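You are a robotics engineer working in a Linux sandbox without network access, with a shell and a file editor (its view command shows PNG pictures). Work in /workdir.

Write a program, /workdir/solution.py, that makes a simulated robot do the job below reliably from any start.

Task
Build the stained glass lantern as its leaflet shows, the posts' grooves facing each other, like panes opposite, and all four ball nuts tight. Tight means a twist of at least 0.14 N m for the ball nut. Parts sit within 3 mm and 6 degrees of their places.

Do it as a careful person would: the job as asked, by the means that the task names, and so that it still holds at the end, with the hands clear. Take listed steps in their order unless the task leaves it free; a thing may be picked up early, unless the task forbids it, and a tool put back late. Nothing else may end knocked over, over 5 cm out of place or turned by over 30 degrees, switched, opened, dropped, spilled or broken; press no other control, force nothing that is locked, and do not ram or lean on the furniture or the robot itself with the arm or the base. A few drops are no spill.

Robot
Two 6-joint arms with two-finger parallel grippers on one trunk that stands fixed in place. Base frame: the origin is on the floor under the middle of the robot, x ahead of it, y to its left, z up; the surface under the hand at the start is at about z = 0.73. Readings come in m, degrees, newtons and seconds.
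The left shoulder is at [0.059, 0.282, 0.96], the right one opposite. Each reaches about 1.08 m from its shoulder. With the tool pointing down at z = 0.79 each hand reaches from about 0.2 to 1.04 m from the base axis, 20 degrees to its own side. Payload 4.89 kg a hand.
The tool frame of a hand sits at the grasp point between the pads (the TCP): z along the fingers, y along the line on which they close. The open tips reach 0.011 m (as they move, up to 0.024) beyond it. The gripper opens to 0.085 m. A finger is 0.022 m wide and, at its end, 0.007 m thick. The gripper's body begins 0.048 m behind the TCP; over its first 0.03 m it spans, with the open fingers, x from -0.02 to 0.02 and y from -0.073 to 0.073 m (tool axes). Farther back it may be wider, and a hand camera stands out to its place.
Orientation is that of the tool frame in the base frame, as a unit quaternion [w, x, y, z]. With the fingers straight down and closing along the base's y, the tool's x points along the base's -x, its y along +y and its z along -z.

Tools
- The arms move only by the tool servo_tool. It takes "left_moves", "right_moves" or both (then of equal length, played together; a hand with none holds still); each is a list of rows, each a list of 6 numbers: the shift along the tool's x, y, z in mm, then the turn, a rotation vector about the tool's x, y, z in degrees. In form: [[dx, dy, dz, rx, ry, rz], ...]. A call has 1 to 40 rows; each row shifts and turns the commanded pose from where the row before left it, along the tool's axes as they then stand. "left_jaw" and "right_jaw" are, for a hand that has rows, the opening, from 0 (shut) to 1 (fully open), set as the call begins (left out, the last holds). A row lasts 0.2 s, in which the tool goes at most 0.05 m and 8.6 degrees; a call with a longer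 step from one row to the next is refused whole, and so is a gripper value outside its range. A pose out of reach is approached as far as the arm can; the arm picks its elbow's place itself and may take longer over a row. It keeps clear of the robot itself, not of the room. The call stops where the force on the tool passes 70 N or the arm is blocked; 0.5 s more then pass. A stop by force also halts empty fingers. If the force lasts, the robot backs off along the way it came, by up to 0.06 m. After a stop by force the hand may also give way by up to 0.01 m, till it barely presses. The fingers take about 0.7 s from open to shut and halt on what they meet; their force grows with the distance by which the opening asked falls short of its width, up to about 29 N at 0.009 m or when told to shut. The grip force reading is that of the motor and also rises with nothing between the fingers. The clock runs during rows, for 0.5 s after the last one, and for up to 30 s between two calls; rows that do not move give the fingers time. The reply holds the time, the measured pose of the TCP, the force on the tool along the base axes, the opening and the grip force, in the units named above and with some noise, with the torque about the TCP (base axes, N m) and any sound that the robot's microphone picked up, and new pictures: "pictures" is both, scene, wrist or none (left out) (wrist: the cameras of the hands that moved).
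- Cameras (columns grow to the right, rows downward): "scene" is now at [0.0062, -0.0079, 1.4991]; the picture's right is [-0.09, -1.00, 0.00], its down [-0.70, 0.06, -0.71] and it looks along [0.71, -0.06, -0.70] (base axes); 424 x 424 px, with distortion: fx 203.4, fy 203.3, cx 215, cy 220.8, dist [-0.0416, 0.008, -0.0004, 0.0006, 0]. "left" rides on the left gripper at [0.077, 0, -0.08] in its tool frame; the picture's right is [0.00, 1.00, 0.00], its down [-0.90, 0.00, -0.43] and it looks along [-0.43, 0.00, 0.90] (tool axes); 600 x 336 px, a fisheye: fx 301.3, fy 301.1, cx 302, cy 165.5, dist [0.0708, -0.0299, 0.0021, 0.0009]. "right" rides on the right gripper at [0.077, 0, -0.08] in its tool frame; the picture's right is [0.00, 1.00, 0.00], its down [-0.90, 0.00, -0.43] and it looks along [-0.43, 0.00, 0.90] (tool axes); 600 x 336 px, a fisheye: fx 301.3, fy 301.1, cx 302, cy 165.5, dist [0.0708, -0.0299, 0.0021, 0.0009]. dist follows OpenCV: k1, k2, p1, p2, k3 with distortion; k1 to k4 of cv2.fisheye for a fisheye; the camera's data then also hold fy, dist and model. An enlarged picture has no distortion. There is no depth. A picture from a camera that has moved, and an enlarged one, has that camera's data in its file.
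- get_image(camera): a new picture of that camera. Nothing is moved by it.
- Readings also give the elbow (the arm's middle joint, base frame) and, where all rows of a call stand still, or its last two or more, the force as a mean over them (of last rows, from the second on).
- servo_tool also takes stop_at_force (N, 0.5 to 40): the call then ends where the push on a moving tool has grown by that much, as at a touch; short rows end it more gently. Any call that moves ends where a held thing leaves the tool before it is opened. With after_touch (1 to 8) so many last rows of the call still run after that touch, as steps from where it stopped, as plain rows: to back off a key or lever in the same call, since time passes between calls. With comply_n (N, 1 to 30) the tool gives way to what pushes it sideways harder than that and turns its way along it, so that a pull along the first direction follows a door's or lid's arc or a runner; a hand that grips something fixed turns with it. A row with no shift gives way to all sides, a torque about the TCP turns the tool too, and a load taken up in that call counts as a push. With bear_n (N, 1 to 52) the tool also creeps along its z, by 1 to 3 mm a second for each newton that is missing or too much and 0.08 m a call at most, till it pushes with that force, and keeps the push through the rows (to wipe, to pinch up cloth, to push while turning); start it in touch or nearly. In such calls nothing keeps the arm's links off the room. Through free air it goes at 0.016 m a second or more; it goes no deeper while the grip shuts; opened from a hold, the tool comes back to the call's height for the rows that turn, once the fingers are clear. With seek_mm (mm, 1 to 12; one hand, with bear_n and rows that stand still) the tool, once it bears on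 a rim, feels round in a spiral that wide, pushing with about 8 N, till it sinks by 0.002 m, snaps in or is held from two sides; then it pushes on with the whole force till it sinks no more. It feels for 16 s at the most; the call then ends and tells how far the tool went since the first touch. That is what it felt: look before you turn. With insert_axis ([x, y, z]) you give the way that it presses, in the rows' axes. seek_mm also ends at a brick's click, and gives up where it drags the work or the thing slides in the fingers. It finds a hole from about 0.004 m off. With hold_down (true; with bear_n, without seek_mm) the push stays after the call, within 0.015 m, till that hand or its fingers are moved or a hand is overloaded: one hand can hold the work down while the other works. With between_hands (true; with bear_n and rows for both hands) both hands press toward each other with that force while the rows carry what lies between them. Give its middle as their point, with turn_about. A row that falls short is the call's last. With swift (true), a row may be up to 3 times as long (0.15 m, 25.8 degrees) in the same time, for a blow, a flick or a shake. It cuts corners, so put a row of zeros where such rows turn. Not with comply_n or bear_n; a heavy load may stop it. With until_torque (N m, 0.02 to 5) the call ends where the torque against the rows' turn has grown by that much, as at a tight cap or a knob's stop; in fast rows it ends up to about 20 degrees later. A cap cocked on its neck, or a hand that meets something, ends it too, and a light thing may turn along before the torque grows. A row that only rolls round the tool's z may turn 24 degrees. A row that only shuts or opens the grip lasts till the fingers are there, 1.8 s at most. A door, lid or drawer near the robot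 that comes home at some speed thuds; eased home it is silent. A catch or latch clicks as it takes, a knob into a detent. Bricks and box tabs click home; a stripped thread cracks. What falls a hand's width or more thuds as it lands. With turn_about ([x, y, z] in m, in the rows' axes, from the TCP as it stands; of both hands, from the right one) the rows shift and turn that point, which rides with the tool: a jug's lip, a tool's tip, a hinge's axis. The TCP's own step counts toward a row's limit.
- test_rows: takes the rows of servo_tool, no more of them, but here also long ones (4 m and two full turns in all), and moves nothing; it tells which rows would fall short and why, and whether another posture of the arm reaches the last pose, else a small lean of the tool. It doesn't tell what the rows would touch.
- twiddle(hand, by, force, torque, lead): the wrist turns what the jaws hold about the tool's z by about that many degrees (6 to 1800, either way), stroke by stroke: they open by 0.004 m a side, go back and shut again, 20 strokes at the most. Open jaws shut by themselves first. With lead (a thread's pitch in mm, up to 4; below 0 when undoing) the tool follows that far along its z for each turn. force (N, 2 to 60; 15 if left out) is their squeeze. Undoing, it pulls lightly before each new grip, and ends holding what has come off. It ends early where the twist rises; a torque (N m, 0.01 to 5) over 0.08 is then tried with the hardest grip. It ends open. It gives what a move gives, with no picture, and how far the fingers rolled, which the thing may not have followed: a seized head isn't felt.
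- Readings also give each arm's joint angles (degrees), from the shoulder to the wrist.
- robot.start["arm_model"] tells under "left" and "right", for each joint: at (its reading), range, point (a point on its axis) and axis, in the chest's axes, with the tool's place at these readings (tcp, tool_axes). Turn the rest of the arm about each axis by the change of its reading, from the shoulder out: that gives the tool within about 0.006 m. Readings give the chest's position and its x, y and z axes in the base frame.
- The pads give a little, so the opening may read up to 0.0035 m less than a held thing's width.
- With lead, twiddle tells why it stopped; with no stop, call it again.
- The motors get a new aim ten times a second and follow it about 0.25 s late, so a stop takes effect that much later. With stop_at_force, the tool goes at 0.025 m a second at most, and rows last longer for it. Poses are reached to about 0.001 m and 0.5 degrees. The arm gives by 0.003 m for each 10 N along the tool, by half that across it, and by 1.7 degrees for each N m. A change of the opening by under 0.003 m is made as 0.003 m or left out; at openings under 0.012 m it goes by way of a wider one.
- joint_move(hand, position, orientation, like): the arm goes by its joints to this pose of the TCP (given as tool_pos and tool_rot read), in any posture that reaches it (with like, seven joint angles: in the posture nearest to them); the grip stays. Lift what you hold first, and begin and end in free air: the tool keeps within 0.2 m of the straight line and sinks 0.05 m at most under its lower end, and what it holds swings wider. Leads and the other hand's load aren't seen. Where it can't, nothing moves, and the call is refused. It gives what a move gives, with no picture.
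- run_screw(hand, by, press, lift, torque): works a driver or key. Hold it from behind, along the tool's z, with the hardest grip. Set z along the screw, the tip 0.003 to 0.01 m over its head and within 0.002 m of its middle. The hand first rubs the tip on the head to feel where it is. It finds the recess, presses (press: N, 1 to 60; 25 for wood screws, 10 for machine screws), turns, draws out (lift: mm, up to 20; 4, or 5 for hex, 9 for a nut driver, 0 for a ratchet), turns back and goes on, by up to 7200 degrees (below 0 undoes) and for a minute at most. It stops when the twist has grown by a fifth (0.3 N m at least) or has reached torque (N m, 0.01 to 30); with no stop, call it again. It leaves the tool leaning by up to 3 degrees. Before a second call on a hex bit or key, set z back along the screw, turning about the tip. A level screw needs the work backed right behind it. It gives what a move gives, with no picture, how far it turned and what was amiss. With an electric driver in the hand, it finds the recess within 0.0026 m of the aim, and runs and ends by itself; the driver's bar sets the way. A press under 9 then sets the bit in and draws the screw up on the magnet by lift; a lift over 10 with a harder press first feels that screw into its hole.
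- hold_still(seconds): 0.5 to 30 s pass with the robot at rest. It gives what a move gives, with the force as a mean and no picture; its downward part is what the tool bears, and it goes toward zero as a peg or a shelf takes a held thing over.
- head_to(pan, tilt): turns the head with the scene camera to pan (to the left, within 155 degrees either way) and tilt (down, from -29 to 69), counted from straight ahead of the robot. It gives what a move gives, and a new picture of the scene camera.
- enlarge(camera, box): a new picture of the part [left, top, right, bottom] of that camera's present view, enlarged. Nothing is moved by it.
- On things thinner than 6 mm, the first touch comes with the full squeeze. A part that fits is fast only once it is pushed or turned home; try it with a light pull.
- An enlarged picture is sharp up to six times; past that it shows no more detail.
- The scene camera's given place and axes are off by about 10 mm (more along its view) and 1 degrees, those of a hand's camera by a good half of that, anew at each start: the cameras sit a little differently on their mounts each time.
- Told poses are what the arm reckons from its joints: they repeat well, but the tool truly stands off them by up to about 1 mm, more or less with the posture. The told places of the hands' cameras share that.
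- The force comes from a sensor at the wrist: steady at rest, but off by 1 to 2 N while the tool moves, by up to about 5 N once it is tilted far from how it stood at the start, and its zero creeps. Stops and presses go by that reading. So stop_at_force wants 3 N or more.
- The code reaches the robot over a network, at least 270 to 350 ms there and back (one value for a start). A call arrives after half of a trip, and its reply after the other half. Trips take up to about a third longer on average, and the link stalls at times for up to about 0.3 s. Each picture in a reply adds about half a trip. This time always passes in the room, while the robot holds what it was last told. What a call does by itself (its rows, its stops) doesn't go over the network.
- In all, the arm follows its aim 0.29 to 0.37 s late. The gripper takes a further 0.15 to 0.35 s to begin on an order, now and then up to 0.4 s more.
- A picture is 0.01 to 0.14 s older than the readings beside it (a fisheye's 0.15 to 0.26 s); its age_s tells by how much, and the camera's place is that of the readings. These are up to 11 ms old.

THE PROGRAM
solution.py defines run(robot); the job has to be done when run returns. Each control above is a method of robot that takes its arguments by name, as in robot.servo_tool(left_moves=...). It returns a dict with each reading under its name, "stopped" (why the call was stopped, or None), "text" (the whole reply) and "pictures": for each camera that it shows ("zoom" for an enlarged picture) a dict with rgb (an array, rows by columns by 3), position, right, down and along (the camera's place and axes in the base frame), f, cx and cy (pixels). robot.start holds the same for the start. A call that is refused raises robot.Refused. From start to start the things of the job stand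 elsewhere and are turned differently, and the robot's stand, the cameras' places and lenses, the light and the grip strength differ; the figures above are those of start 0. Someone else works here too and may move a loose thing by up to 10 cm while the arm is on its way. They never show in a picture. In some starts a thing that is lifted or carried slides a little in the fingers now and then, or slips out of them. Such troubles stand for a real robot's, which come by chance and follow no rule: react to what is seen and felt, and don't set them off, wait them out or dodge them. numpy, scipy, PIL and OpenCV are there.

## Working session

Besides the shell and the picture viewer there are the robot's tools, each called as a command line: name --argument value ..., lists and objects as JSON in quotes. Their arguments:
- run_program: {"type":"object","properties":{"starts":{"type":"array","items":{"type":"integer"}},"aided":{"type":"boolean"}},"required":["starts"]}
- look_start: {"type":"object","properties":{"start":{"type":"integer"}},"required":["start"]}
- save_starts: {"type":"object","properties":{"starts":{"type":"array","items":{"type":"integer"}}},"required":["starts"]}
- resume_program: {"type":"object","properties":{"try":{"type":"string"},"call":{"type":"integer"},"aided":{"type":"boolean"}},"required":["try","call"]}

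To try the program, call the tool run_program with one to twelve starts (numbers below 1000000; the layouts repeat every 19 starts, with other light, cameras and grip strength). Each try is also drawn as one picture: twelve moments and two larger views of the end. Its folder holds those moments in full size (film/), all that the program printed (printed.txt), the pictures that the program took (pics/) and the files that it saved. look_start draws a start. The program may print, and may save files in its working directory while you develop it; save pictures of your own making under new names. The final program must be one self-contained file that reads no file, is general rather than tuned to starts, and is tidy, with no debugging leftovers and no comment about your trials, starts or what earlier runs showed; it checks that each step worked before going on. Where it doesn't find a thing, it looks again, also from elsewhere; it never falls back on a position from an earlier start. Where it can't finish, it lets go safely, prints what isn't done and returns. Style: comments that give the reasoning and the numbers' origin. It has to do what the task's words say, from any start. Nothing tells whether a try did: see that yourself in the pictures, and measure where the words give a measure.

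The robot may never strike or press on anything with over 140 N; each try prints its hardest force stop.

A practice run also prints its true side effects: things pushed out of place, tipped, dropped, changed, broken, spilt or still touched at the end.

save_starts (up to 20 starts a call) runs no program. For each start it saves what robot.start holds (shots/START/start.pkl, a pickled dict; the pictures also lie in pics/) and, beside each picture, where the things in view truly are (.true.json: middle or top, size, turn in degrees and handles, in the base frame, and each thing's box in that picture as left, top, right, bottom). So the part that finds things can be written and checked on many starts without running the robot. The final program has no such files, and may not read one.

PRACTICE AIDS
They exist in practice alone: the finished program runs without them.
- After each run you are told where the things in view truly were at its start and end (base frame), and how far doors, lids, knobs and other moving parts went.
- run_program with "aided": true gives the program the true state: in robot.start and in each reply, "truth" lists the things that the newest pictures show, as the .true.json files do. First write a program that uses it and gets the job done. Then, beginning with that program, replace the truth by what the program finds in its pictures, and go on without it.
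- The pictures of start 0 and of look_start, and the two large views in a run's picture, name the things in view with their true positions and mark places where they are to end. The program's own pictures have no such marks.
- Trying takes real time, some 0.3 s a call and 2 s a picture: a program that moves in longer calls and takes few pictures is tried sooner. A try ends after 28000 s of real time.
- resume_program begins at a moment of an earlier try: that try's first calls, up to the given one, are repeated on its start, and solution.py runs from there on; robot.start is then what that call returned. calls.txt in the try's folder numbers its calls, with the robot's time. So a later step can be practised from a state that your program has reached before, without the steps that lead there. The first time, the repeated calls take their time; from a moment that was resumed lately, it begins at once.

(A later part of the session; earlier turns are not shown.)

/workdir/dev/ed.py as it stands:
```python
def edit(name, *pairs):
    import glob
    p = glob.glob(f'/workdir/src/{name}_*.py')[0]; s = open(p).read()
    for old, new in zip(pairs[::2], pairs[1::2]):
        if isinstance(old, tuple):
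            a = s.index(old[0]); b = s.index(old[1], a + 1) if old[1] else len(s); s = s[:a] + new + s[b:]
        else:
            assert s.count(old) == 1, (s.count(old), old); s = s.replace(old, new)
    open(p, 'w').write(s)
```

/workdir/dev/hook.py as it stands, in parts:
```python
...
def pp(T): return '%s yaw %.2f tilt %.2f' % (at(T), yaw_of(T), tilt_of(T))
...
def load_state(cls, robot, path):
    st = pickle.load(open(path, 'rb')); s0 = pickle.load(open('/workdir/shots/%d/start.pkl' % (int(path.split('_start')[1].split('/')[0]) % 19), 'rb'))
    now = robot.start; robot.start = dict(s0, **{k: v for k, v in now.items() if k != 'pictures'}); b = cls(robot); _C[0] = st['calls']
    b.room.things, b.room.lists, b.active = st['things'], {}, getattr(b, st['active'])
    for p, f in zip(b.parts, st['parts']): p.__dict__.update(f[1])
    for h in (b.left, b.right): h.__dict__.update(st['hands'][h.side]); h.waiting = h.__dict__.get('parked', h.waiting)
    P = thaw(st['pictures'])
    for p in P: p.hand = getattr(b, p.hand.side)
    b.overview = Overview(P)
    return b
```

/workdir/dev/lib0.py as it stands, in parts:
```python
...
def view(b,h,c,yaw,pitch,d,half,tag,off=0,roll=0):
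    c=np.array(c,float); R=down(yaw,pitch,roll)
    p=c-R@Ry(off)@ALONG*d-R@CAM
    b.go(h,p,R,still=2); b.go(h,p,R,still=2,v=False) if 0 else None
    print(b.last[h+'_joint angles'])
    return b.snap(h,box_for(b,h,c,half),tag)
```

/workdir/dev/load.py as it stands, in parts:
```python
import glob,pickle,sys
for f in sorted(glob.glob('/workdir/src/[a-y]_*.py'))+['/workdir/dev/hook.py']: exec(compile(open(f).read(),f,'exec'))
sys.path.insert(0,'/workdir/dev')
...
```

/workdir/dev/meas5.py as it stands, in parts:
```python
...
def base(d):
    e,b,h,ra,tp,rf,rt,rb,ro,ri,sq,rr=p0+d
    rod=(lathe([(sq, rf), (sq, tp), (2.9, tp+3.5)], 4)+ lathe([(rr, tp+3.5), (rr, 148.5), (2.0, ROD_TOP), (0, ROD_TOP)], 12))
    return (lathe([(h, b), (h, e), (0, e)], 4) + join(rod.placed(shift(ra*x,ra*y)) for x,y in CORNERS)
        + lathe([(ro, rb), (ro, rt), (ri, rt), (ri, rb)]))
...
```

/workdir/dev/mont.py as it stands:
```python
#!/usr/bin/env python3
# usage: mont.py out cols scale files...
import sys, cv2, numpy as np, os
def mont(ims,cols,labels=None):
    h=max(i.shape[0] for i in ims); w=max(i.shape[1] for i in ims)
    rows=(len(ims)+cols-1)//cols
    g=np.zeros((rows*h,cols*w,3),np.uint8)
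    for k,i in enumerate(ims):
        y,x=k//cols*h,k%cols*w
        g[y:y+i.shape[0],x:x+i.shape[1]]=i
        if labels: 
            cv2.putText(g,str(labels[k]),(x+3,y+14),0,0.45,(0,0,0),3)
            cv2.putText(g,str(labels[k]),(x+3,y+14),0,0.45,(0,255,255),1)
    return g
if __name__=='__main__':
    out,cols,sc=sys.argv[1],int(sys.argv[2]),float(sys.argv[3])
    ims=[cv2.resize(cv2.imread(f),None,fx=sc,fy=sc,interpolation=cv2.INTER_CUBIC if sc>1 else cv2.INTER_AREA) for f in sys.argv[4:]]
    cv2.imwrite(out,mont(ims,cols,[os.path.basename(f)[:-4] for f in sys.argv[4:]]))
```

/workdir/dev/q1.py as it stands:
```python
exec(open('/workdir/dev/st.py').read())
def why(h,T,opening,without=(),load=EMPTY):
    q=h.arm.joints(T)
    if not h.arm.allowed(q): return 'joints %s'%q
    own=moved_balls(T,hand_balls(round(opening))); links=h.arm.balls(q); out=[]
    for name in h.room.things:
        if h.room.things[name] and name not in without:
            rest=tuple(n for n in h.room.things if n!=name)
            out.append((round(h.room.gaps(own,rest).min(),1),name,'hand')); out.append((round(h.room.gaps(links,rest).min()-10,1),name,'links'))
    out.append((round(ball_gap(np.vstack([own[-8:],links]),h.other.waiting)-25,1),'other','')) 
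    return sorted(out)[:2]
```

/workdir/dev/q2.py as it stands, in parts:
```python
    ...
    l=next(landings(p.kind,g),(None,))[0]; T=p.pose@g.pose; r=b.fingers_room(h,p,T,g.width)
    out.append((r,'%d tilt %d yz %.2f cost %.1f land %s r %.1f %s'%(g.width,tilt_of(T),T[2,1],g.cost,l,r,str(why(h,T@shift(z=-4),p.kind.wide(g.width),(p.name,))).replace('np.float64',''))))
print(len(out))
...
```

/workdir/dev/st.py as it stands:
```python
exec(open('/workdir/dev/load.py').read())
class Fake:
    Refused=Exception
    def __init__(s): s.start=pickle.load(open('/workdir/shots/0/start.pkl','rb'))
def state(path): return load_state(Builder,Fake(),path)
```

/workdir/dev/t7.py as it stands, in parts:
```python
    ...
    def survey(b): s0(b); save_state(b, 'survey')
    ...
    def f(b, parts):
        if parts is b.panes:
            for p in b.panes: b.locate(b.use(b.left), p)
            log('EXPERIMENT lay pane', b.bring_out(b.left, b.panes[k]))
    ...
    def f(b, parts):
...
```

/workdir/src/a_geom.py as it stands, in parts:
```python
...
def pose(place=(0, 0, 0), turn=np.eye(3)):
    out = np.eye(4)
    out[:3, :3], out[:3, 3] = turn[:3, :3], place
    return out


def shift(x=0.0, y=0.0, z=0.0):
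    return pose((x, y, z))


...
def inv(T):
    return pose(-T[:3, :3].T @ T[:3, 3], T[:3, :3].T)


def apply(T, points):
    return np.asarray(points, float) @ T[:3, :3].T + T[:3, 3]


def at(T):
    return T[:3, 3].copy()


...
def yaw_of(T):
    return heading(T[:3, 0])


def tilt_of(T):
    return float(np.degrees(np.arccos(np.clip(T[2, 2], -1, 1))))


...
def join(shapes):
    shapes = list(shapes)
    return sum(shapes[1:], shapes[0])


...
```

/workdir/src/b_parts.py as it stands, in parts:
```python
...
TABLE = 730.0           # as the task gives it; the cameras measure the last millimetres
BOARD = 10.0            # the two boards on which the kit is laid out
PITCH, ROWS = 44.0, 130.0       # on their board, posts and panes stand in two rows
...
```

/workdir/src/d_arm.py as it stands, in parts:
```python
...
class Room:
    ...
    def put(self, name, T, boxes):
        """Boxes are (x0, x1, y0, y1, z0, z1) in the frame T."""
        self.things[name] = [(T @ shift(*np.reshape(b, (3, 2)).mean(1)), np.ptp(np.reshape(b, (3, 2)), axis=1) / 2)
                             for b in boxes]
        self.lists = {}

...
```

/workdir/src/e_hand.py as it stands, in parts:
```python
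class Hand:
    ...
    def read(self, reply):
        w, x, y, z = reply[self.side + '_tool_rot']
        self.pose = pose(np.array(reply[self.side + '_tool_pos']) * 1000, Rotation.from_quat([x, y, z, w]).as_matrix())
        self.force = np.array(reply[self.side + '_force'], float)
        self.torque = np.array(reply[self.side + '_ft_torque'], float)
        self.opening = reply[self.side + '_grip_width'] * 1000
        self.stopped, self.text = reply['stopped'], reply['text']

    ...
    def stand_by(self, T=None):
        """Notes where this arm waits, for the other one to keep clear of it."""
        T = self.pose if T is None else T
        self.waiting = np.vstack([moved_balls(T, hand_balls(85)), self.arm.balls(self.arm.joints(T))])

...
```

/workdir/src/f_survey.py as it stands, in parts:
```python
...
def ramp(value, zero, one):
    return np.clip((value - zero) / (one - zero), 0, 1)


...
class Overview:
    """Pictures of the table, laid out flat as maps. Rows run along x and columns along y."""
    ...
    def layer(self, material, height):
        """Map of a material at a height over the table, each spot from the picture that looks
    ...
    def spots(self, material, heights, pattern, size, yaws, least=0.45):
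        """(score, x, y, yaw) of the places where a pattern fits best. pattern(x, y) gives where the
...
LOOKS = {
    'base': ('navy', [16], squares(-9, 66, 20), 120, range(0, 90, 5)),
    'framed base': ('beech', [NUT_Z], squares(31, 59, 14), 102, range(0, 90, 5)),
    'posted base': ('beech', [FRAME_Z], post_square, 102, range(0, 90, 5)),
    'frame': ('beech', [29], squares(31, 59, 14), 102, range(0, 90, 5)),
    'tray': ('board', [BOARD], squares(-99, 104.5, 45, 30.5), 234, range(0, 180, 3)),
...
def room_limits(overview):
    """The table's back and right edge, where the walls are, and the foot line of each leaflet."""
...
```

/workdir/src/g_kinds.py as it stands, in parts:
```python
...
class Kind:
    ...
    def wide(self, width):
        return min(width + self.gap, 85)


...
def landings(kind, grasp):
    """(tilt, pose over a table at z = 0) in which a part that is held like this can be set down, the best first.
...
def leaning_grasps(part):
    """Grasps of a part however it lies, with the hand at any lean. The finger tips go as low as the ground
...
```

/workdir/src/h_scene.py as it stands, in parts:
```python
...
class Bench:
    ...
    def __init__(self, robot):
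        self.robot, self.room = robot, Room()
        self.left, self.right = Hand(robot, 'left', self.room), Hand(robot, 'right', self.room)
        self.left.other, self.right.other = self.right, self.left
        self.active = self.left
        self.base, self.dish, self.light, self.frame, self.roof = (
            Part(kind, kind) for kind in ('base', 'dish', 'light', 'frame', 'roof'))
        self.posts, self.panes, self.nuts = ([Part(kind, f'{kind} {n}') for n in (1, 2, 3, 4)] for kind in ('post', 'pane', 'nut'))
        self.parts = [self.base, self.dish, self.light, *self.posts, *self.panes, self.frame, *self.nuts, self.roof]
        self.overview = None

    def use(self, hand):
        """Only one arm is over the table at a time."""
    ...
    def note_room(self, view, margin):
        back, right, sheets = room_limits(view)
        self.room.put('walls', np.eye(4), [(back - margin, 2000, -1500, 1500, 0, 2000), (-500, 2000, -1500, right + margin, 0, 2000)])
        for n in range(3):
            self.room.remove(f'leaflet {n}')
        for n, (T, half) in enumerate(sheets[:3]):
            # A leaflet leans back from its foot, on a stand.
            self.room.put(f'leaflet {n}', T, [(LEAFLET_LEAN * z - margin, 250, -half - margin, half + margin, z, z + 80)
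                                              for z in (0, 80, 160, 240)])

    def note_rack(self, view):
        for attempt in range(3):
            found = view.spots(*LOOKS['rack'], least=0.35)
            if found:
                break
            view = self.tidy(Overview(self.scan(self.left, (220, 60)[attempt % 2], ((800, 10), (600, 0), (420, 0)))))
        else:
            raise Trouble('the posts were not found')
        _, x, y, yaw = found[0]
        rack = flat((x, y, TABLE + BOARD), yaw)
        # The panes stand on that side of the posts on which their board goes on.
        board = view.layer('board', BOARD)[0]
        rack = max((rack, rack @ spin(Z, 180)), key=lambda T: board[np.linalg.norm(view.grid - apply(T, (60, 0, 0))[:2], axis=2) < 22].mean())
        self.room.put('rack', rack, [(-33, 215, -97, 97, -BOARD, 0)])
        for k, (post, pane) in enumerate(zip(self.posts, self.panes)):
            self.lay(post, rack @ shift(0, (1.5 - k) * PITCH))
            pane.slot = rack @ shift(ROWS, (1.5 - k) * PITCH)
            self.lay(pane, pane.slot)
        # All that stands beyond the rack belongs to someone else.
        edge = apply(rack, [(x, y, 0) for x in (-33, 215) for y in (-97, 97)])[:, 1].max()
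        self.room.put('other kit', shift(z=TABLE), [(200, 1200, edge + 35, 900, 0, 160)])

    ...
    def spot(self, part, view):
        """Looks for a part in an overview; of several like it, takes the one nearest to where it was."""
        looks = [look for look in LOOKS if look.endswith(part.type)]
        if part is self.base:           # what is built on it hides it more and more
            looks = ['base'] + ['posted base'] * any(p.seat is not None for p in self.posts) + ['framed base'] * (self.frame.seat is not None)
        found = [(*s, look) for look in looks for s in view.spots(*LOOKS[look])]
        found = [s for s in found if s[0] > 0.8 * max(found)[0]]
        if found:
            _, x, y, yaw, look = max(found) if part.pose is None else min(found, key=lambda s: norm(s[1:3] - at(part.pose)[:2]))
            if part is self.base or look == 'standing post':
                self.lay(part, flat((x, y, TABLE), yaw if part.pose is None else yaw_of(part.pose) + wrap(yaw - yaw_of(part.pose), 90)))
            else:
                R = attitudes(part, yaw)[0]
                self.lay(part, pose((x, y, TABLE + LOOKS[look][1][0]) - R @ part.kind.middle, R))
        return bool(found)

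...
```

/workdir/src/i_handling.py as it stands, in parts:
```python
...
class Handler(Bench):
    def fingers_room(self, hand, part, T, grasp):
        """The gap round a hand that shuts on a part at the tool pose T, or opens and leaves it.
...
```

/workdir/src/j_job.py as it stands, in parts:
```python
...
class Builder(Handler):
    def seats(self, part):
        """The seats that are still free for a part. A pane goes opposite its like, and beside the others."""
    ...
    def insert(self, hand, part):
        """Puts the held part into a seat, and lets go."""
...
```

```bash
cd /workdir; head -12 runs/020_start63/log.txt | cut -c1-200; cat > dev/q7.py <<'E'
exec(open('/workdir/dev/q1.py').read())
b=state(sys.argv[1])
for p in b.parts: print(p.name, p.pose is not None and pp(p.pose))
for n,v in b.room.things.items():
    if n not in [p.name for p in b.parts]: print(n,[(at(T).round(),round(yaw_of(T)),h.round()) for T,h in v][:2])
p=b.dish
for h in (b.left,b.right):
    print(h.side,[why(h,b.base.pose@b.seats(p)[k]@p.kind.grasps[0].pose,60,('dish',)) for k in (0,3,6)])
E
python3 dev/q7.py runs/020_start63/state/survey.pkl 2>&1 | sed 's/np.float64//g; s/array//g' | cut -c1-220
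```

```text
calib [-2.47 -4.32 -5.88 -0.39  0.13  0.62 -3.6   3.29  1.16  0.03  0.01  2.  ] [0.93 0.92 0.83 0.89 0.93 0.91]
calib [-1.65 -2.29  3.68 -0.19  0.46  0.14  0.84 -1.02 -0.26 -0.08 -0.03 -0.02] [0.92 0.93 0.84 0.89 0.93 0.91]
== state survey call 45
measure nut 2 [ 741.71 -168.93  740.22] yaw 13.59 tilt 89.58 q 0.65 moved [ 1.71 -8.93  5.22] 1.3s
##### dish
TROUBLE dish neither hand has room at the place of the dish [ 717.  -184.6  900.6] yaw -130.16 tilt 167.77
##### dish
TROUBLE dish neither hand has room at the place of the dish [ 717.  -184.6  900.6] yaw -130.16 tilt 167.77
##### dish
TROUBLE dish neither hand has room at the place of the dish [ 717.  -184.6  900.6] yaw -130.16 tilt 167.77
##### dish
TROUBLE dish neither hand has room at the place of the dish [ 717.  -184.6  900.6] yaw -130.16 tilt 167.77
base [627.25 -76.28 730.9 ] yaw 81.97 tilt 0.06
dish [ 554.   -278.    736.35] yaw 0.00 tilt 0.00
light [ 614.  -650.   733.5] yaw 0.00 tilt 0.00
post 1 [ 773.08 -325.75  740.  ] yaw -165.00 tilt 0.00
post 2 [ 761.69 -283.25  740.  ] yaw -165.00 tilt 0.00
post 3 [ 750.31 -240.75  740.  ] yaw -165.00 tilt 0.00
post 4 [ 738.92 -198.25  740.  ] yaw -165.00 tilt 0.00
pane 1 [ 647.51 -359.4   740.  ] yaw -165.00 tilt 0.00
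pane 2 [ 636.12 -316.9   740.  ] yaw -165.00 tilt 0.00
pane 3 [ 624.74 -274.4   740.  ] yaw -165.00 tilt 0.00
pane 4 [ 613.35 -231.9   740.  ] yaw -165.00 tilt 0.00
frame [ 722. -286.  755.] yaw 10.00 tilt 0.00
nut 1 [ 810. -420.  735.] yaw 0.00 tilt 0.00
nut 2 [ 740. -160.  735.] yaw 0.00 tilt 0.00
nut 3 [ 468. -362.  735.] yaw 0.00 tilt 0.00
nut 4 False
roof [ 680.   -452.    731.65] yaw 64.00 tilt 0.00
table [(([700.,   0., 615.]), 0, ([1000., 1500.,  115.]))]
trunk [(([  0.,   0., 700.]), 0, ([165., 520., 120.])), (([ -30.,    0., 1200.]), 0, ([ 80.,  70., 400.]))]
walls [(([1548.,    0., 1000.]), 0, ([ 452., 1500., 1000.])), (([  750., -1070.,  1000.]), 0, ([1250.,  430., 1000.]))]
leaflet 0 [(([702., 176., 770.]), -15, ([126.,  82.,  40.])), (([708., 174., 850.]), -15, ([120.,  82.,  40.]))]
leaflet 1 [(([974., -95., 770.]), -1, ([126., 213.,  40.])), (([980., -95., 850.]), -1, ([120., 213.,  40.]))]
leaflet 2 []
unknown []
rack [(([ 668., -286.,  735.]), -165, ([124.,  97.,   5.]))]
other kit [(([700., 388., 810.]), 0, ([500., 512.,  80.]))]
tray [(([ 668., -336.,  735.]), 10, ([135., 104.,   5.])), (([ 727., -315.,  746.]), 10, ([66.,  4.,  6.]))]
left [[((-75.3), 'other kit', 'hand'), ((-57.5), 'leaflet 0', 'links')], [((-90.4), 'other kit', 'hand'), ((-57.5), 'leaflet 0', 'links')], [((-90.4), 'other kit', 'hand'), ((-57.5), 'leaflet 0', 'links')]]
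right [[((-75.3), 'other kit', 'hand'), ((7.2), 'base', 'hand')], [((-90.4), 'other kit', 'hand'), ((-7.0), 'base', 'hand')], [((-90.4), 'other kit', 'hand'), ((7.2), 'base', 'hand')]]
```

```bash
cd /workdir; sed -n 125,159p src/f_survey.py; cat > dev/q8.py <<'E'
exec(open('/workdir/dev/q1.py').read())
b=state(sys.argv[1]); P=b.overview.pictures
print(b.left.wood,b.right.wood)
ims=[cv2.resize(p.rgb[...,::-1],(250,250),interpolation=cv2.INTER_AREA) for p in P]
top=np.vstack([np.hstack(ims[:6]),np.hstack(ims[6:12])])
v=Overview(P)
maps=[cv2.resize((v.layer(m,h)[0][::-1,::-1]*255).astype(np.uint8),(375,375),interpolation=cv2.INTER_AREA) for m,h in (('white',18),('wood',0),('beech',70),('bare',0))]
cv2.imwrite('/tmp/a.png',np.vstack([top,np.dstack([np.hstack(maps)]*3)]))
E
python3 dev/q8.py runs/020_start63/state/survey.pkl
```

```text
    'frame': ('beech', [29], squares(31, 59, 14), 102, range(0, 90, 5)),
    'tray': ('board', [BOARD], squares(-99, 104.5, 45, 30.5), 234, range(0, 180, 3)),
    'roof': ('green', [22], squares(-9, 32, 14), 64, range(0, 90, 8)),
    'light': ('white', [18], discs(16, 27, 36), 36, [0]),
    'dish': ('brass', [12], discs(21, 28, 36), 36, [0]),
    'nut': ('brass', [13], discs(9, 17, 24), 24, [0]),
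    'rack': ('beech', [20, 45, 70, 95, 116], post_row, 96, range(-90, 90, 3)),
    'standing post': ('beech', [20, 45, 70, 95, 116], discs(9, 17, 26), 26, [0]),
    'post': ('beech', [18], squares(-99, 10, 14, 45), 74, range(0, 180, 4)),
    'pane': ('glass', [8], squares(-99, 38.5, 14, 15.5), 86, range(0, 180, 4)),
}


def room_limits(overview):
    """The table's back and right edge, where the walls are, and the foot line of each leaflet."""
    wood, seen = overview.layer('wood', 0)
    top = cv2.morphologyEx((wood > 0.5).astype(np.uint8), cv2.MORPH_OPEN, np.ones((9, 9), np.uint8))
    _, labels, stats, _ = cv2.connectedComponentsWithStats(top)
    top = labels == 1 + stats[1:, cv2.CC_STAT_AREA].argmax()
    rows = top.sum(1) > 100
    right = np.median(overview.ys[top[rows].argmax(1)])
    back = np.median(overview.xs[::-1][top[::-1, (overview.ys > right + 20) & (overview.ys < right + 150)].argmax(0)])
    # A leaflet is a big sheet of paper on the table; its printed pictures are holes in it.
    paper = (seen & (wood < 0.5) & (overview.layer('navy', 0)[0] < 0.5)).astype(np.uint8)
    paper[(overview.xs < overview.xs[rows].min() + 250) | (overview.xs > back - 12)] = 0
    paper[:, (overview.ys < right + 60)] = 0
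    paper = cv2.morphologyEx(cv2.morphologyEx(paper, cv2.MORPH_OPEN, np.ones((4, 4), np.uint8)), cv2.MORPH_CLOSE,
                             np.ones((5, 5), np.uint8))
    count, labels, stats, _ = cv2.connectedComponentsWithStats(paper)
    sheets = []
    for k in range(1, count):
        cells = overview.grid[labels == k]
        if stats[k, cv2.CC_STAT_AREA] * overview.step ** 2 > 9000 and np.ptp(cells[:, 1]) > 200:
            hull = cv2.convexHull(cells.astype(np.float32))[:, 0]
            # Its foot is the longest side of its outline that faces the robot.
[0.17 0.24] [0.15 0.25]
```

View /tmp/a.png

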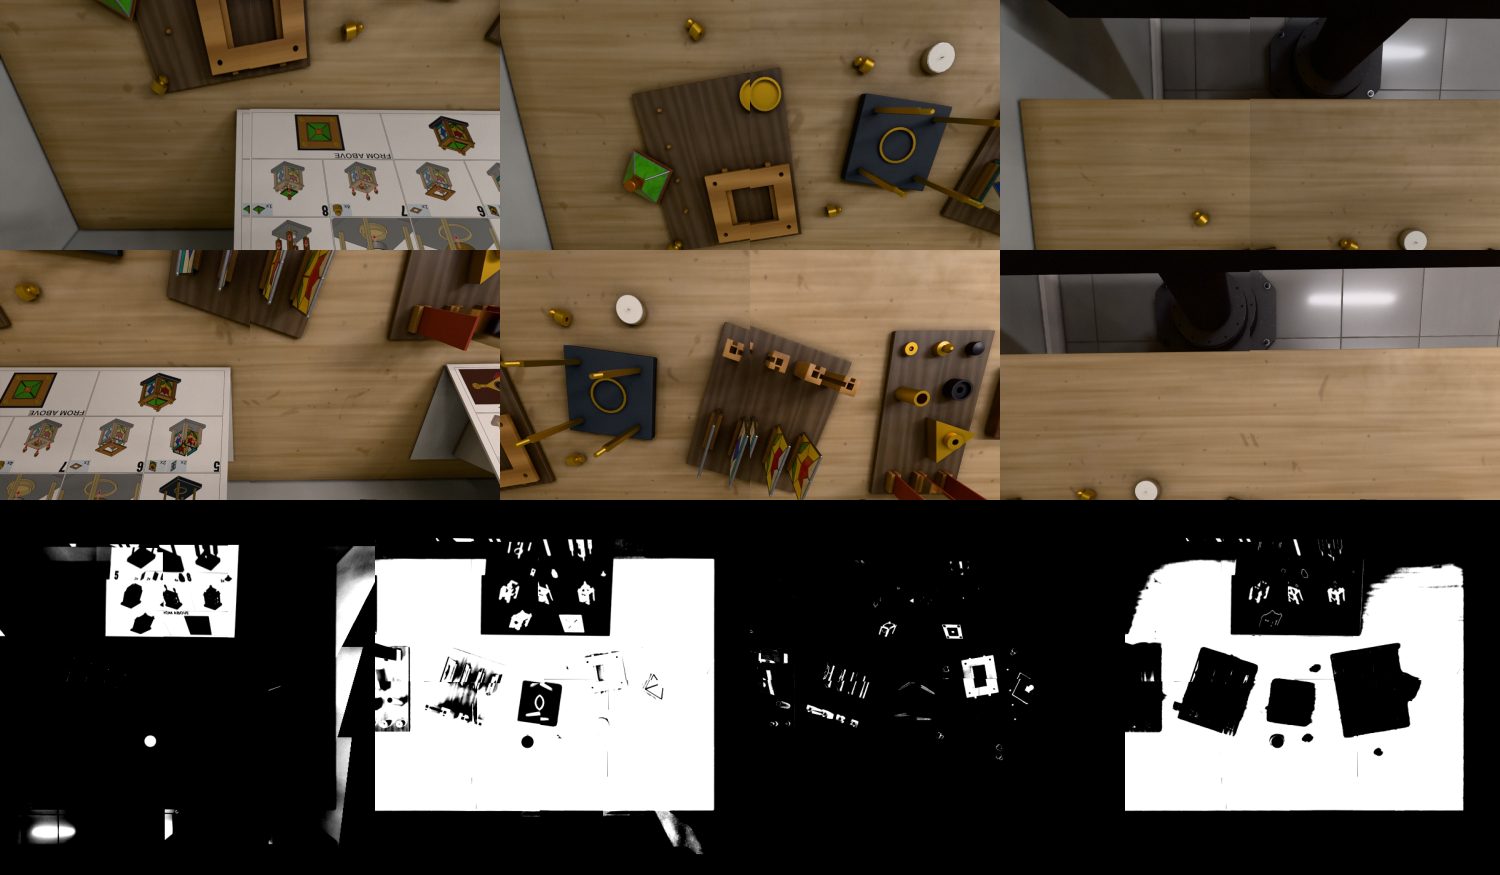

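```bash
cd /workdir; cat dev/truth.py; ls runs/*/state/survey.pkl | wc -l; python3 - <<'E'
import sys; sys.path.insert(0,'dev')
from ed import edit
edit('f',
"    'wood': lambda","    'grey': lambda a, b, l: ramp(a + b, -0.18, -0.24),\n    'wood': lambda",
'''        if stats[k, cv2.CC_STAT_AREA] * overview.step ** 2 > 9000 and np.ptp(cells[:, 1]) > 200:''',
'''        if stats[k, cv2.CC_STAT_AREA] * overview.step ** 2 > 9000 and np.ptp(cells[:, 1]) > 200 and grey[labels == k].mean() > 0.6:''',
"    sheets = []\n","    grey, sheets = overview.layer('grey', 0)[0], []         # a board in the shade is dark, but not grey\n")
E
cat > dev/q9.py <<'E'
exec(open('/workdir/dev/q1.py').read())
from multiprocessing import Pool
def one(f):
    try: b=state(f)
    except Exception as e: return f+' load '+str(e)[:40]
    old={p.name:p.pose for p in b.parts}; P=b.overview.pictures; v=Overview(P)
    wood,seen=v.layer('wood',0); grey=v.layer('grey',0)[0]
    back,right,sheets=room_limits(v)
    return '%s back %.0f right %.0f '%(f[5:17],back,right)+' '.join('%s %.0f %.0f'%(at(T)[:2].round(),yaw_of(T),h) for T,h in sheets)+' | was %d'%sum(bool(b.room.things.get(f'leaflet {n}')) for n in range(3))
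with Pool(8) as pool: print(*pool.map(one,sorted(glob.glob('runs/0[12]*/state/survey.pkl'))),sep='\n')
E
python3 dev/q9.py 2>&1 | cut -c1-150 | tail -42
```

```text
import json, glob, pickle, numpy as np
def truth(s):
    out=[]; seen=set()
    for c in ('scene','left','right'):
        for t in json.load(open(f'/workdir/shots/{s}/pics/000_{c}.true.json'))['things']:
            k=(t['name'],tuple(t['centre']))
            if k not in seen:
                seen.add(k); out.append(t)
    return out
if __name__=='__main__':
    for s in range(19):
        print('---',s)
        for t in truth(s):
            print('  ',t['name'],t['centre'],t['size'],t['yaw'],t['tilt'],t['foot_top_z'], {k:v for k,v in t.items() if k not in('name','centre','size','yaw','tilt','foot_top_z','box')} or '')
35
013_start0/s back 1130 right -594 [977. -76.] 1 210 | was 1
014_start1/s back 1098 right -594 [872.   3.] -5 212 | was 1
014_start2/s back 996 right -692 [ 774. -148.] 2 212 | was 1
015_start0/s back 1129 right -594 [976. -76.] 0 210 | was 1
015_start1/s back 1098 right -594 [872.   3.] -5 212 | was 1
015_start2/s back 996 right -692 [ 774. -148.] 1 212 | was 1
016_start0/s back 1134 right -594 [977. -76.] 1 210 | was 1
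016_start2/s back 996 right -692 [ 774. -148.] 2 212 | was 1
016_start3/s back 1162 right -592 [1056.   27.] 6 210 | was 1
018_start19/ back 1160 right -594 [978. -75.] 1 209 | was 1
018_start22/ back 1161 right -594 [1057.   28.] 7 211 | was 1
018_start24/ back 1144 right -594 [921. -65.] -1 209 | was 1
018_start27/ back 1163 right -594 [972.  30.] -5 211 | was 1
018_start29/ back 1148 right -594 [975. -33.] 1 209 | was 1
018_start30/ back 1149 right -594 [960. -33.] 4 210 | was 1
018_start33/ back 1044 right -692 [806.   1.] -5 212 | was 1
018_start35/ back 1098 right -594 [840. -76.] 0 208 | was 1
019_start38/ back 1151 right -592 [978. -75.] 1 209 | was 1
019_start39/ back 1096 right -594 [872.   2.] -5 211 | was 1
019_start40/ back 998 right -692 [ 775. -149.] 2 212 | was 1
019_start41/ back 1160 right -594 [1059.   28.] 7 211 | was 1
019_start42/ back 1096 right -644 [853. -95.] -1 210 | was 1
019_start44/ back 1096 right -642 [850. -94.] -1 208 | was 1
019_start46/ back 1110 right -594 [973.  29.] -5 210 | was 1
019_start48/ back 1143 right -592 [975. -33.] 1 209 | was 1
019_start52/ back 1046 right -692 [806.   1.] -5 212 | was 1
019_start54/ back 1098 right -594 [841. -76.] -1 210 | was 1
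020_start42/ back 1098 right -642 [853. -95.] -2 209 | was 1
020_start46/ back 1112 right -594 [973.  29.] -5 210 | was 1
020_start58/ back 1098 right -592 [873.   3.] -5 212 | was 1
020_start59/ back 998 right -692 [ 774. -149.] 2 214 | was 1
020_start62/ back 1148 right -594 [923. -65.] -1 209 | was 1
020_start63/ back 1098 right -644 [851. -94.] -1 210 | was 2
020_start64/ back 1048 right -644 [ 813. -156.] 2 213 | was 1
020_start66/ back 994 right -592 [765. -79.] -3 209 | was 1
```

```bash
cd /workdir; python3 - <<'E'
import sys; sys.path.insert(0,'dev')
from ed import edit
edit('h',
"            found = view.spots(*LOOKS['rack'], least=0.35)\n","            found = [s for s in view.spots(*LOOKS['rack'], least=0.35) if s[2] > self.base.pose[1, 3]]      # it stands on the left\n",
"        found = [(*s, look) for look in looks for s in view.spots(*LOOKS[look])]\n",
"        found = [(*s, look) for look in looks for s in view.spots(*LOOKS[look]) if NEAR_EDGE < s[1] < self.back and s[2] > self.side]\n",
'''        back, right, sheets = room_limits(view)
        self.room.put('walls', np.eye(4), [(back - margin, 2000, -1500, 1500, 0, 2000), (-500, 2000, -1500, right + margin, 0, 2000)])''',
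'''        self.back, self.side, sheets = room_limits(view)
        self.room.put('walls', np.eye(4), [(self.back - margin, 2000, -1500, 1500, 0, 2000),
                                           (-500, 2000, -1500, self.side + margin, 0, 2000)])''',
"        self.overview = None\n","        self.overview = None\n        self.back = self.side = None        # x and y of the two walls\n")
edit('b',"BOARD = 10.0 ","NEAR_EDGE = 200.0       # the table begins no nearer than the robot's trunk allows\nBOARD = 10.0 ")
p='/workdir/dev/hook.py'; s=open(p).read()
s=s.replace("    b.overview = Overview(P)\n","    b.overview = Overview(P); W = b.room.things['walls']; b.back = W[0][0][0, 3] - W[0][1][0] + 3; b.side = W[1][0][1, 3] + W[1][1][1] - 3\n")
open(p,'w').write(s)
E
awk '/##### nut 3/{c++} c>=1' runs/020_start66/log.txt | grep -v "^ sink\|^ lantern\|^ aim\|^ sits\|twiddle\|^ held" | cut -c1-170 | head -40; grep -c . runs/020_start66/log.txt; ls runs/020_start66/ov | grep nut3 | head -4
```

```text
##### nut 3
measure nut 3 [ 714.61 -311.25  740.08] yaw 22.15 tilt 89.92 q 0.65 moved [-3.39  6.75  5.08] 0.5s
 shove #1070 False [ 714.61 -311.25  740.08] yaw 22.15 tilt 89.92 F [1.7 1.4 1.4] T [-130.  290. -170.] open 85.3 
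measure nut 3 [ 714.94 -312.87  748.3 ] yaw 50.13 tilt 118.99 q 0.30 moved [ 0.32 -1.62  8.22] 0.5s
 spot nut 3 [ 719.63 -320.66  735.  ] yaw 0.00 tilt 0.00
measure nut 3 [ 715.07 -310.98  740.21] yaw 22.26 tilt 89.58 q 0.67 moved [-4.56  9.68  5.21] 0.4s
 shove #1082 False [ 715.07 -310.98  740.21] yaw 22.26 tilt 89.58 F [0.  0.5 0.9] T [-10.  50.   0.] open 85.3 
TROUBLE nut 3 neither hand can get at the nut 3 [ 677.9 -282.6  883.6] yaw 129.76 tilt 155.89
##### nut 3
measure nut 3 [ 714.82 -311.45  739.69] yaw 22.24 tilt 89.89 q 0.72 moved [-0.24 -0.47 -0.52] 0.4s
 shove #1087 False [ 714.82 -311.45  739.69] yaw 22.24 tilt 89.89 F [0.1 1.3 0.1] T [-190.   10.  -10.] open 85.3 
measure nut 3 [ 715.09 -311.1   740.03] yaw 22.12 tilt 89.62 q 0.70 moved [0.27 0.35 0.34] 0.4s
 shove #1092 False [ 715.09 -311.1   740.03] yaw 22.12 tilt 89.62 F [-0.2 -0.2  1. ] T [60. 20. 50.] open 85.3 
TROUBLE nut 3 neither hand can get at the nut 3 [ 676.1 -280.6  879.5] yaw 129.88 tilt 155.98
##### nut 4
measure nut 4 [338.01 -67.29 729.94] yaw -2.70 tilt 0.00 q 0.80 moved [ 4.   -1.32 -0.5 ] 0.3s
 follow nut 4 q 0.85 [-0.46  0.01 -0.15] [-0.45  0.16 -0.04]
 short 0.1 (20, 0, 4) False
 close_on #1102 nut 4 tool [338.1 -66.5 755.5] yaw 77.18 tilt 179.51 held [-0.67  0.   -0.02] F [0.9 1.5 0.2] T [-230.  130.    0.] open 20.2 
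 touch -0.16 [-0.56 -0.03 25.78]
 follow nut 4 q 0.88 [ 0.48 -0.43  0.06] [ 0.19 -1.04  0.26]
== state nut 4 call 1131
##### nut 3
measure nut 3 [ 714.77 -311.09  739.82] yaw 22.21 tilt 89.96 q 0.75 moved [-0.32  0.01 -0.21] 0.4s
 shove #1135 False [ 714.77 -311.09  739.82] yaw 22.21 tilt 89.96 F [-0.4  1.2  0.2] T [-170.  -50.   10.] open 85.3 
measure nut 3 [ 715.2  -311.29  739.86] yaw 22.22 tilt 89.42 q 0.69 moved [ 0.43 -0.21  0.04] 0.3s
 shove #1140 False [ 715.2  -311.29  739.86] yaw 22.22 tilt 89.42 F [-0.4  0.1 -0.1] T [-20. -50.  20.] open 85.3 
TROUBLE nut 3 neither hand can get at the nut 3 [ 689.6 -292.7  885.6] yaw -30.17 tilt 168.15
##### nut 3
measure nut 3 [ 714.69 -311.11  740.16] yaw 22.07 tilt 89.97 q 0.72 moved [-0.51  0.18  0.3 ] 0.3s
 follow nut 3 q 0.64 [ 0.43  0.31 -0.43] [0.27 0.09 0.36]
 short -0.1 (25, np.float64(39.61114517182324), 1.5) False
!! close_on the fingers missed the nut 3
TROUBLE nut 3 the fingers missed the nut 3 [ 691.1 -334.7  801.6] yaw -157.64 tilt 146.92
##### nut 3
measure nut 3 [ 720.11 -315.91  743.83] yaw 43.37 tilt 110.81 q 0.76 moved [ 5.42 -4.8   3.67] 0.3s
 shove #1157 False [ 720.11 -315.91  743.83] yaw 43.37 tilt 110.81 F [ 1.2  0.7 -0.2] T [-110.  150.  -50.] open 85.3 
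measure nut 3 [ 720.78 -315.91  743.72] yaw 22.24 tilt 110.63 q 0.73 moved [ 0.67 -0.   -0.11] 0.4s
 shove #1162 False [ 720.78 -315.91  743.72] yaw 22.24 tilt 110.63 F [-0.5  0.2 -0.3] T [-30. -50.  30.] open 85.3 
TROUBLE nut 3 neither hand can get at the nut 3 [ 682.1 -284.2  881.3] yaw 130.31 tilt 155.88
461
230_nut3.jpg
231_nut3.jpg
232_nut3.jpg
233_nut3.jpg
```

```bash
cd /workdir; python3 dev/mont.py /tmp/a.png 3 0.7 runs/020_start66/ov/23[01]_nut3.jpg $(ls runs/020_start66/film/* | tail -1); cat > dev/q10.py <<'E'
exec(open('/workdir/dev/q1.py').read())
import collections
b=state('runs/020_start66/state/nut4.pkl'); p=b.nuts[2]; print(pp(p.pose),pp(b.base.pose),p.pose[:3,2], apply(inv(b.room.things['tray'][0][0]),apply(p.pose,p.kind.middle)))
for h in (b.left,b.right): h.pose=h.parking; h.stand_by()
for h in (b.right,b.left):
  for g in leaning_grasps(p):
    tilt,T=next(landings(p.kind,g),(None,None)); W=p.pose@g.pose
    print(h.side,g.width,tilt,'%.0f'%tilt_of(W),W[:3,2].round(1),'%.1f %.1f'%(g.spare,b.fingers_room(h,p,W,g)),why(h,W@shift(z=-min(g.spare,4)),p.kind.wide(g.width),(p.name,)))
  break
E
python3 dev/q10.py | sed 's/np.float64//g' | awk 'NR==1 || $0 !~ /joints/' | cut -c1-130 | head -60
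```

```text
[ 715.09 -311.1   740.03] yaw 22.12 tilt 89.62 [568.23 -40.44 729.71] yaw 78.83 tilt 0.26 [ 0.38 -0.92  0.01] [147.17 -73.66   4.7
right 20 0 142 [-0.5  0.4 -0.8] 3.0 -27.8 [((-27.8), 'walls', 'links'), ((3.1), 'table', 'hand')]
right 20 0 142 [-0.5  0.4 -0.8] 1.5 -27.1 [((-27.1), 'walls', 'links'), ((3.3), 'table', 'hand')]
right 20 0 150 [-0.4  0.2 -0.9] 3.0 -6.8 [((-6.8), 'leaflet 0', 'hand'), ((3.3), 'table', 'hand')]
right 20 0 150 [-0.4  0.2 -0.9] 1.5 -7.3 [((-7.3), 'leaflet 0', 'hand'), ((3.4), 'table', 'hand')]
right 20 16 157 [-0.4  0.  -0.9] 2.9 -37.8 [((-37.8), 'leaflet 0', 'links'), ((-17.3), 'leaflet 0', 'hand')]
right 20 16 157 [-0.4  0.  -0.9] 1.5 -38.0 [((-38.0), 'leaflet 0', 'links'), ((-17.2), 'leaflet 0', 'hand')]
right 20 24 160 [-0.3 -0.1 -0.9] 2.7 -82.5 [((-82.5), 'leaflet 0', 'links'), ((-44.6), 'leaflet 0', 'hand')]
right 20 24 160 [-0.3 -0.1 -0.9] 1.5 -82.5 [((-82.5), 'leaflet 0', 'links'), ((-44.6), 'leaflet 0', 'hand')]
right 20 32 157 [-0.2 -0.3 -0.9] 2.9 -65.6 [((-65.6), 'leaflet 0', 'links'), ((-35.7), 'leaflet 0', 'hand')]
right 20 32 157 [-0.2 -0.3 -0.9] 1.5 -65.7 [((-65.7), 'leaflet 0', 'links'), ((-35.9), 'leaflet 0', 'hand')]
right 20 90 150 [-0.2 -0.5 -0.9] 3.0 -53.0 [((-53.0), 'leaflet 0', 'links'), ((-26.6), 'leaflet 0', 'hand')]
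right 20 90 150 [-0.2 -0.5 -0.9] 1.5 -53.2 [((-53.2), 'leaflet 0', 'links'), ((-26.5), 'leaflet 0', 'hand')]
right 20 90 142 [-0.1 -0.6 -0.8] 3.0 -28.3 [((-28.3), 'leaflet 0', 'links'), ((-27.3), 'leaflet 0', 'hand')]
right 20 90 142 [-0.1 -0.6 -0.8] 1.5 -28.7 [((-28.7), 'leaflet 0', 'links'), ((-27.7), 'leaflet 0', 'hand')]
right 20 90 132 [ 0.  -0.7 -0.7] 3.0 -26.0 [((-26.0), 'leaflet 0', 'hand'), ((-3.9), 'nut 4', 'links')]
right 20 90 132 [ 0.  -0.7 -0.7] 1.5 -26.6 [((-26.6), 'leaflet 0', 'hand'), ((-3.8), 'leaflet 0', 'links')]
right 20 90 142 [-0.1 -0.6 -0.8] 3.0 -28.3 [((-28.3), 'leaflet 0', 'links'), ((-27.3), 'leaflet 0', 'hand')]
right 20 90 142 [-0.1 -0.6 -0.8] 1.5 -28.7 [((-28.7), 'leaflet 0', 'links'), ((-27.7), 'leaflet 0', 'hand')]
right 20 90 150 [-0.2 -0.5 -0.9] 3.0 -53.0 [((-53.0), 'leaflet 0', 'links'), ((-26.6), 'leaflet 0', 'hand')]
right 20 90 150 [-0.2 -0.5 -0.9] 1.5 -53.2 [((-53.2), 'leaflet 0', 'links'), ((-26.5), 'leaflet 0', 'hand')]
right 20 90 157 [-0.2 -0.3 -0.9] 2.9 -65.6 [((-65.6), 'leaflet 0', 'links'), ((-35.7), 'leaflet 0', 'hand')]
right 20 90 157 [-0.2 -0.3 -0.9] 1.5 -65.7 [((-65.7), 'leaflet 0', 'links'), ((-35.9), 'leaflet 0', 'hand')]
right 20 90 160 [-0.3 -0.1 -0.9] 2.7 -82.5 [((-82.5), 'leaflet 0', 'links'), ((-44.6), 'leaflet 0', 'hand')]
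right 20 90 160 [-0.3 -0.1 -0.9] 1.5 -82.5 [((-82.5), 'leaflet 0', 'links'), ((-44.6), 'leaflet 0', 'hand')]
right 20 32 157 [-0.4  0.  -0.9] 2.9 -37.8 [((-37.8), 'leaflet 0', 'links'), ((-12.3), 'leaflet 0', 'hand')]
right 20 32 157 [-0.4  0.  -0.9] 1.5 -38.0 [((-38.0), 'leaflet 0', 'links'), ((-12.6), 'leaflet 0', 'hand')]
right 20 24 150 [-0.4  0.2 -0.9] 3.0 -16.7 [((-16.7), 'leaflet 0', 'hand'), ((3.3), 'table', 'hand')]
right 20 24 150 [-0.4  0.2 -0.9] 1.5 -16.5 [((-16.5), 'leaflet 0', 'hand'), ((3.4), 'table', 'hand')]
right 20 8 142 [-0.5  0.4 -0.8] 3.0 -28.5 [((-28.5), 'leaflet 0', 'hand'), ((-27.8), 'walls', 'links')]
right 20 8 142 [-0.5  0.4 -0.8] 1.5 -29.0 [((-29.0), 'leaflet 0', 'hand'), ((-27.1), 'walls', 'links')]
right 20 0 132 [-0.5  0.6 -0.7] 3.0 -67.5 [((-67.5), 'walls', 'links'), ((-2.3), 'leaflet 0', 'hand')]
right 20 0 132 [-0.5  0.6 -0.7] 1.5 -66.6 [((-66.6), 'walls', 'links'), ((-3.3), 'leaflet 0', 'hand')]
right 20 0 146 [-0.3  0.4 -0.8] 5.0 -38.8 [((-38.8), 'walls', 'links'), ((1.0), 'tray', 'hand')]
right 20 0 146 [-0.3  0.4 -0.8] 3.5 -38.4 [((-38.4), 'walls', 'links'), ((4.0), 'tray', 'hand')]
right 20 0 146 [-0.3  0.4 -0.8] 1.5 -37.5 [((-37.5), 'walls', 'links'), ((4.3), 'tray', 'hand')]
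right 20 0 156 [-0.3  0.3 -0.9] 5.0 -1.7 [((-1.7), 'walls', 'links'), ((1.4), 'tray', 'hand')]
right 20 0 156 [-0.3  0.3 -0.9] 3.5 -1.4 [((-1.4), 'walls', 'links'), ((4.0), 'leaflet 0', 'hand')]
right 20 0 156 [-0.3  0.3 -0.9] 1.5 -0.8 [((-0.8), 'walls', 'links'), ((3.3), 'leaflet 0', 'hand')]
right 20 16 165 [-0.2  0.1 -1. ] 5.0 -18.5 [((-18.5), 'leaflet 0', 'links'), ((-6.1), 'leaflet 0', 'hand')]
right 20 16 165 [-0.2  0.1 -1. ] 3.5 -18.9 [((-18.9), 'leaflet 0', 'links'), ((-6.4), 'leaflet 0', 'hand')]
right 20 16 165 [-0.2  0.1 -1. ] 1.5 -19.2 [((-19.2), 'leaflet 0', 'links'), ((-6.8), 'leaflet 0', 'hand')]
right 20 24 170 [-0.2 -0.1 -1. ] 5.0 -44.5 [((-44.5), 'leaflet 0', 'links'), ((-21.3), 'leaflet 0', 'hand')]
right 20 24 170 [-0.2 -0.1 -1. ] 3.5 -45.0 [((-45.0), 'leaflet 0', 'links'), ((-21.5), 'leaflet 0', 'hand')]
right 20 24 170 [-0.2 -0.1 -1. ] 1.5 -45.0 [((-45.0), 'leaflet 0', 'links'), ((-21.5), 'leaflet 0', 'hand')]
right 20 90 165 [-0.1 -0.2 -1. ] 5.0 -28.0 [((-28.0), 'leaflet 0', 'links'), ((-21.3), 'leaflet 0', 'hand')]
right 20 32 165 [-0.1 -0.2 -1. ] 3.5 -26.6 [((-26.6), 'leaflet 0', 'links'), ((-21.8), 'leaflet 0', 'hand')]
right 20 32 165 [-0.1 -0.2 -1. ] 1.5 -26.8 [((-26.8), 'leaflet 0', 'links'), ((-21.9), 'leaflet 0', 'hand')]
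right 20 90 156 [-0.  -0.4 -0.9] 5.0 -20.0 [((-21.8), 'leaflet 0', 'hand'), ((-13.0), 'leaflet 0', 'links')]
right 20 90 156 [-0.  -0.4 -0.9] 3.5 -21.4 [((-22.4), 'leaflet 0', 'hand'), ((-12.8), 'leaflet 0', 'links')]
right 20 90 156 [-0.  -0.4 -0.9] 1.5 -21.7 [((-22.7), 'leaflet 0', 'hand'), ((-13.1), 'leaflet 0', 'links')]
right 20 90 146 [ 0.1 -0.6 -0.8] 5.0 -16.6 [((-18.3), 'leaflet 0', 'hand'), ((1.0), 'tray', 'hand')]
right 20 90 146 [ 0.1 -0.6 -0.8] 3.5 -14.6 [((-18.9), 'leaflet 0', 'hand'), ((4.0), 'tray', 'hand')]
right 20 90 146 [ 0.1 -0.6 -0.8] 1.5 -15.1 [((-19.4), 'leaflet 0', 'hand'), ((4.3), 'tray', 'hand')]
right 20 90 134 [ 0.1 -0.7 -0.7] 5.0 -15.5 [((-15.1), 'leaflet 0', 'hand'), ((0.3), 'nut 4', 'links')]
right 20 90 134 [ 0.1 -0.7 -0.7] 3.5 -13.5 [((-15.8), 'leaflet 0', 'hand'), ((1.8), 'nut 4', 'links')]
right 20 90 134 [ 0.1 -0.7 -0.7] 1.5 -14.2 [((-16.5), 'leaflet 0', 'hand'), ((2.8), 'nut 4', 'links')]
right 20 90 146 [ 0.1 -0.6 -0.8] 5.0 -16.6 [((-18.3), 'leaflet 0', 'hand'), ((1.0), 'tray', 'hand')]
right 20 90 146 [ 0.1 -0.6 -0.8] 3.5 -14.6 [((-18.9), 'leaflet 0', 'hand'), ((4.0), 'tray', 'hand')]
right 20 90 146 [ 0.1 -0.6 -0.8] 1.5 -15.1 [((-19.4), 'leaflet 0', 'hand'), ((4.3), 'tray', 'hand')]
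```

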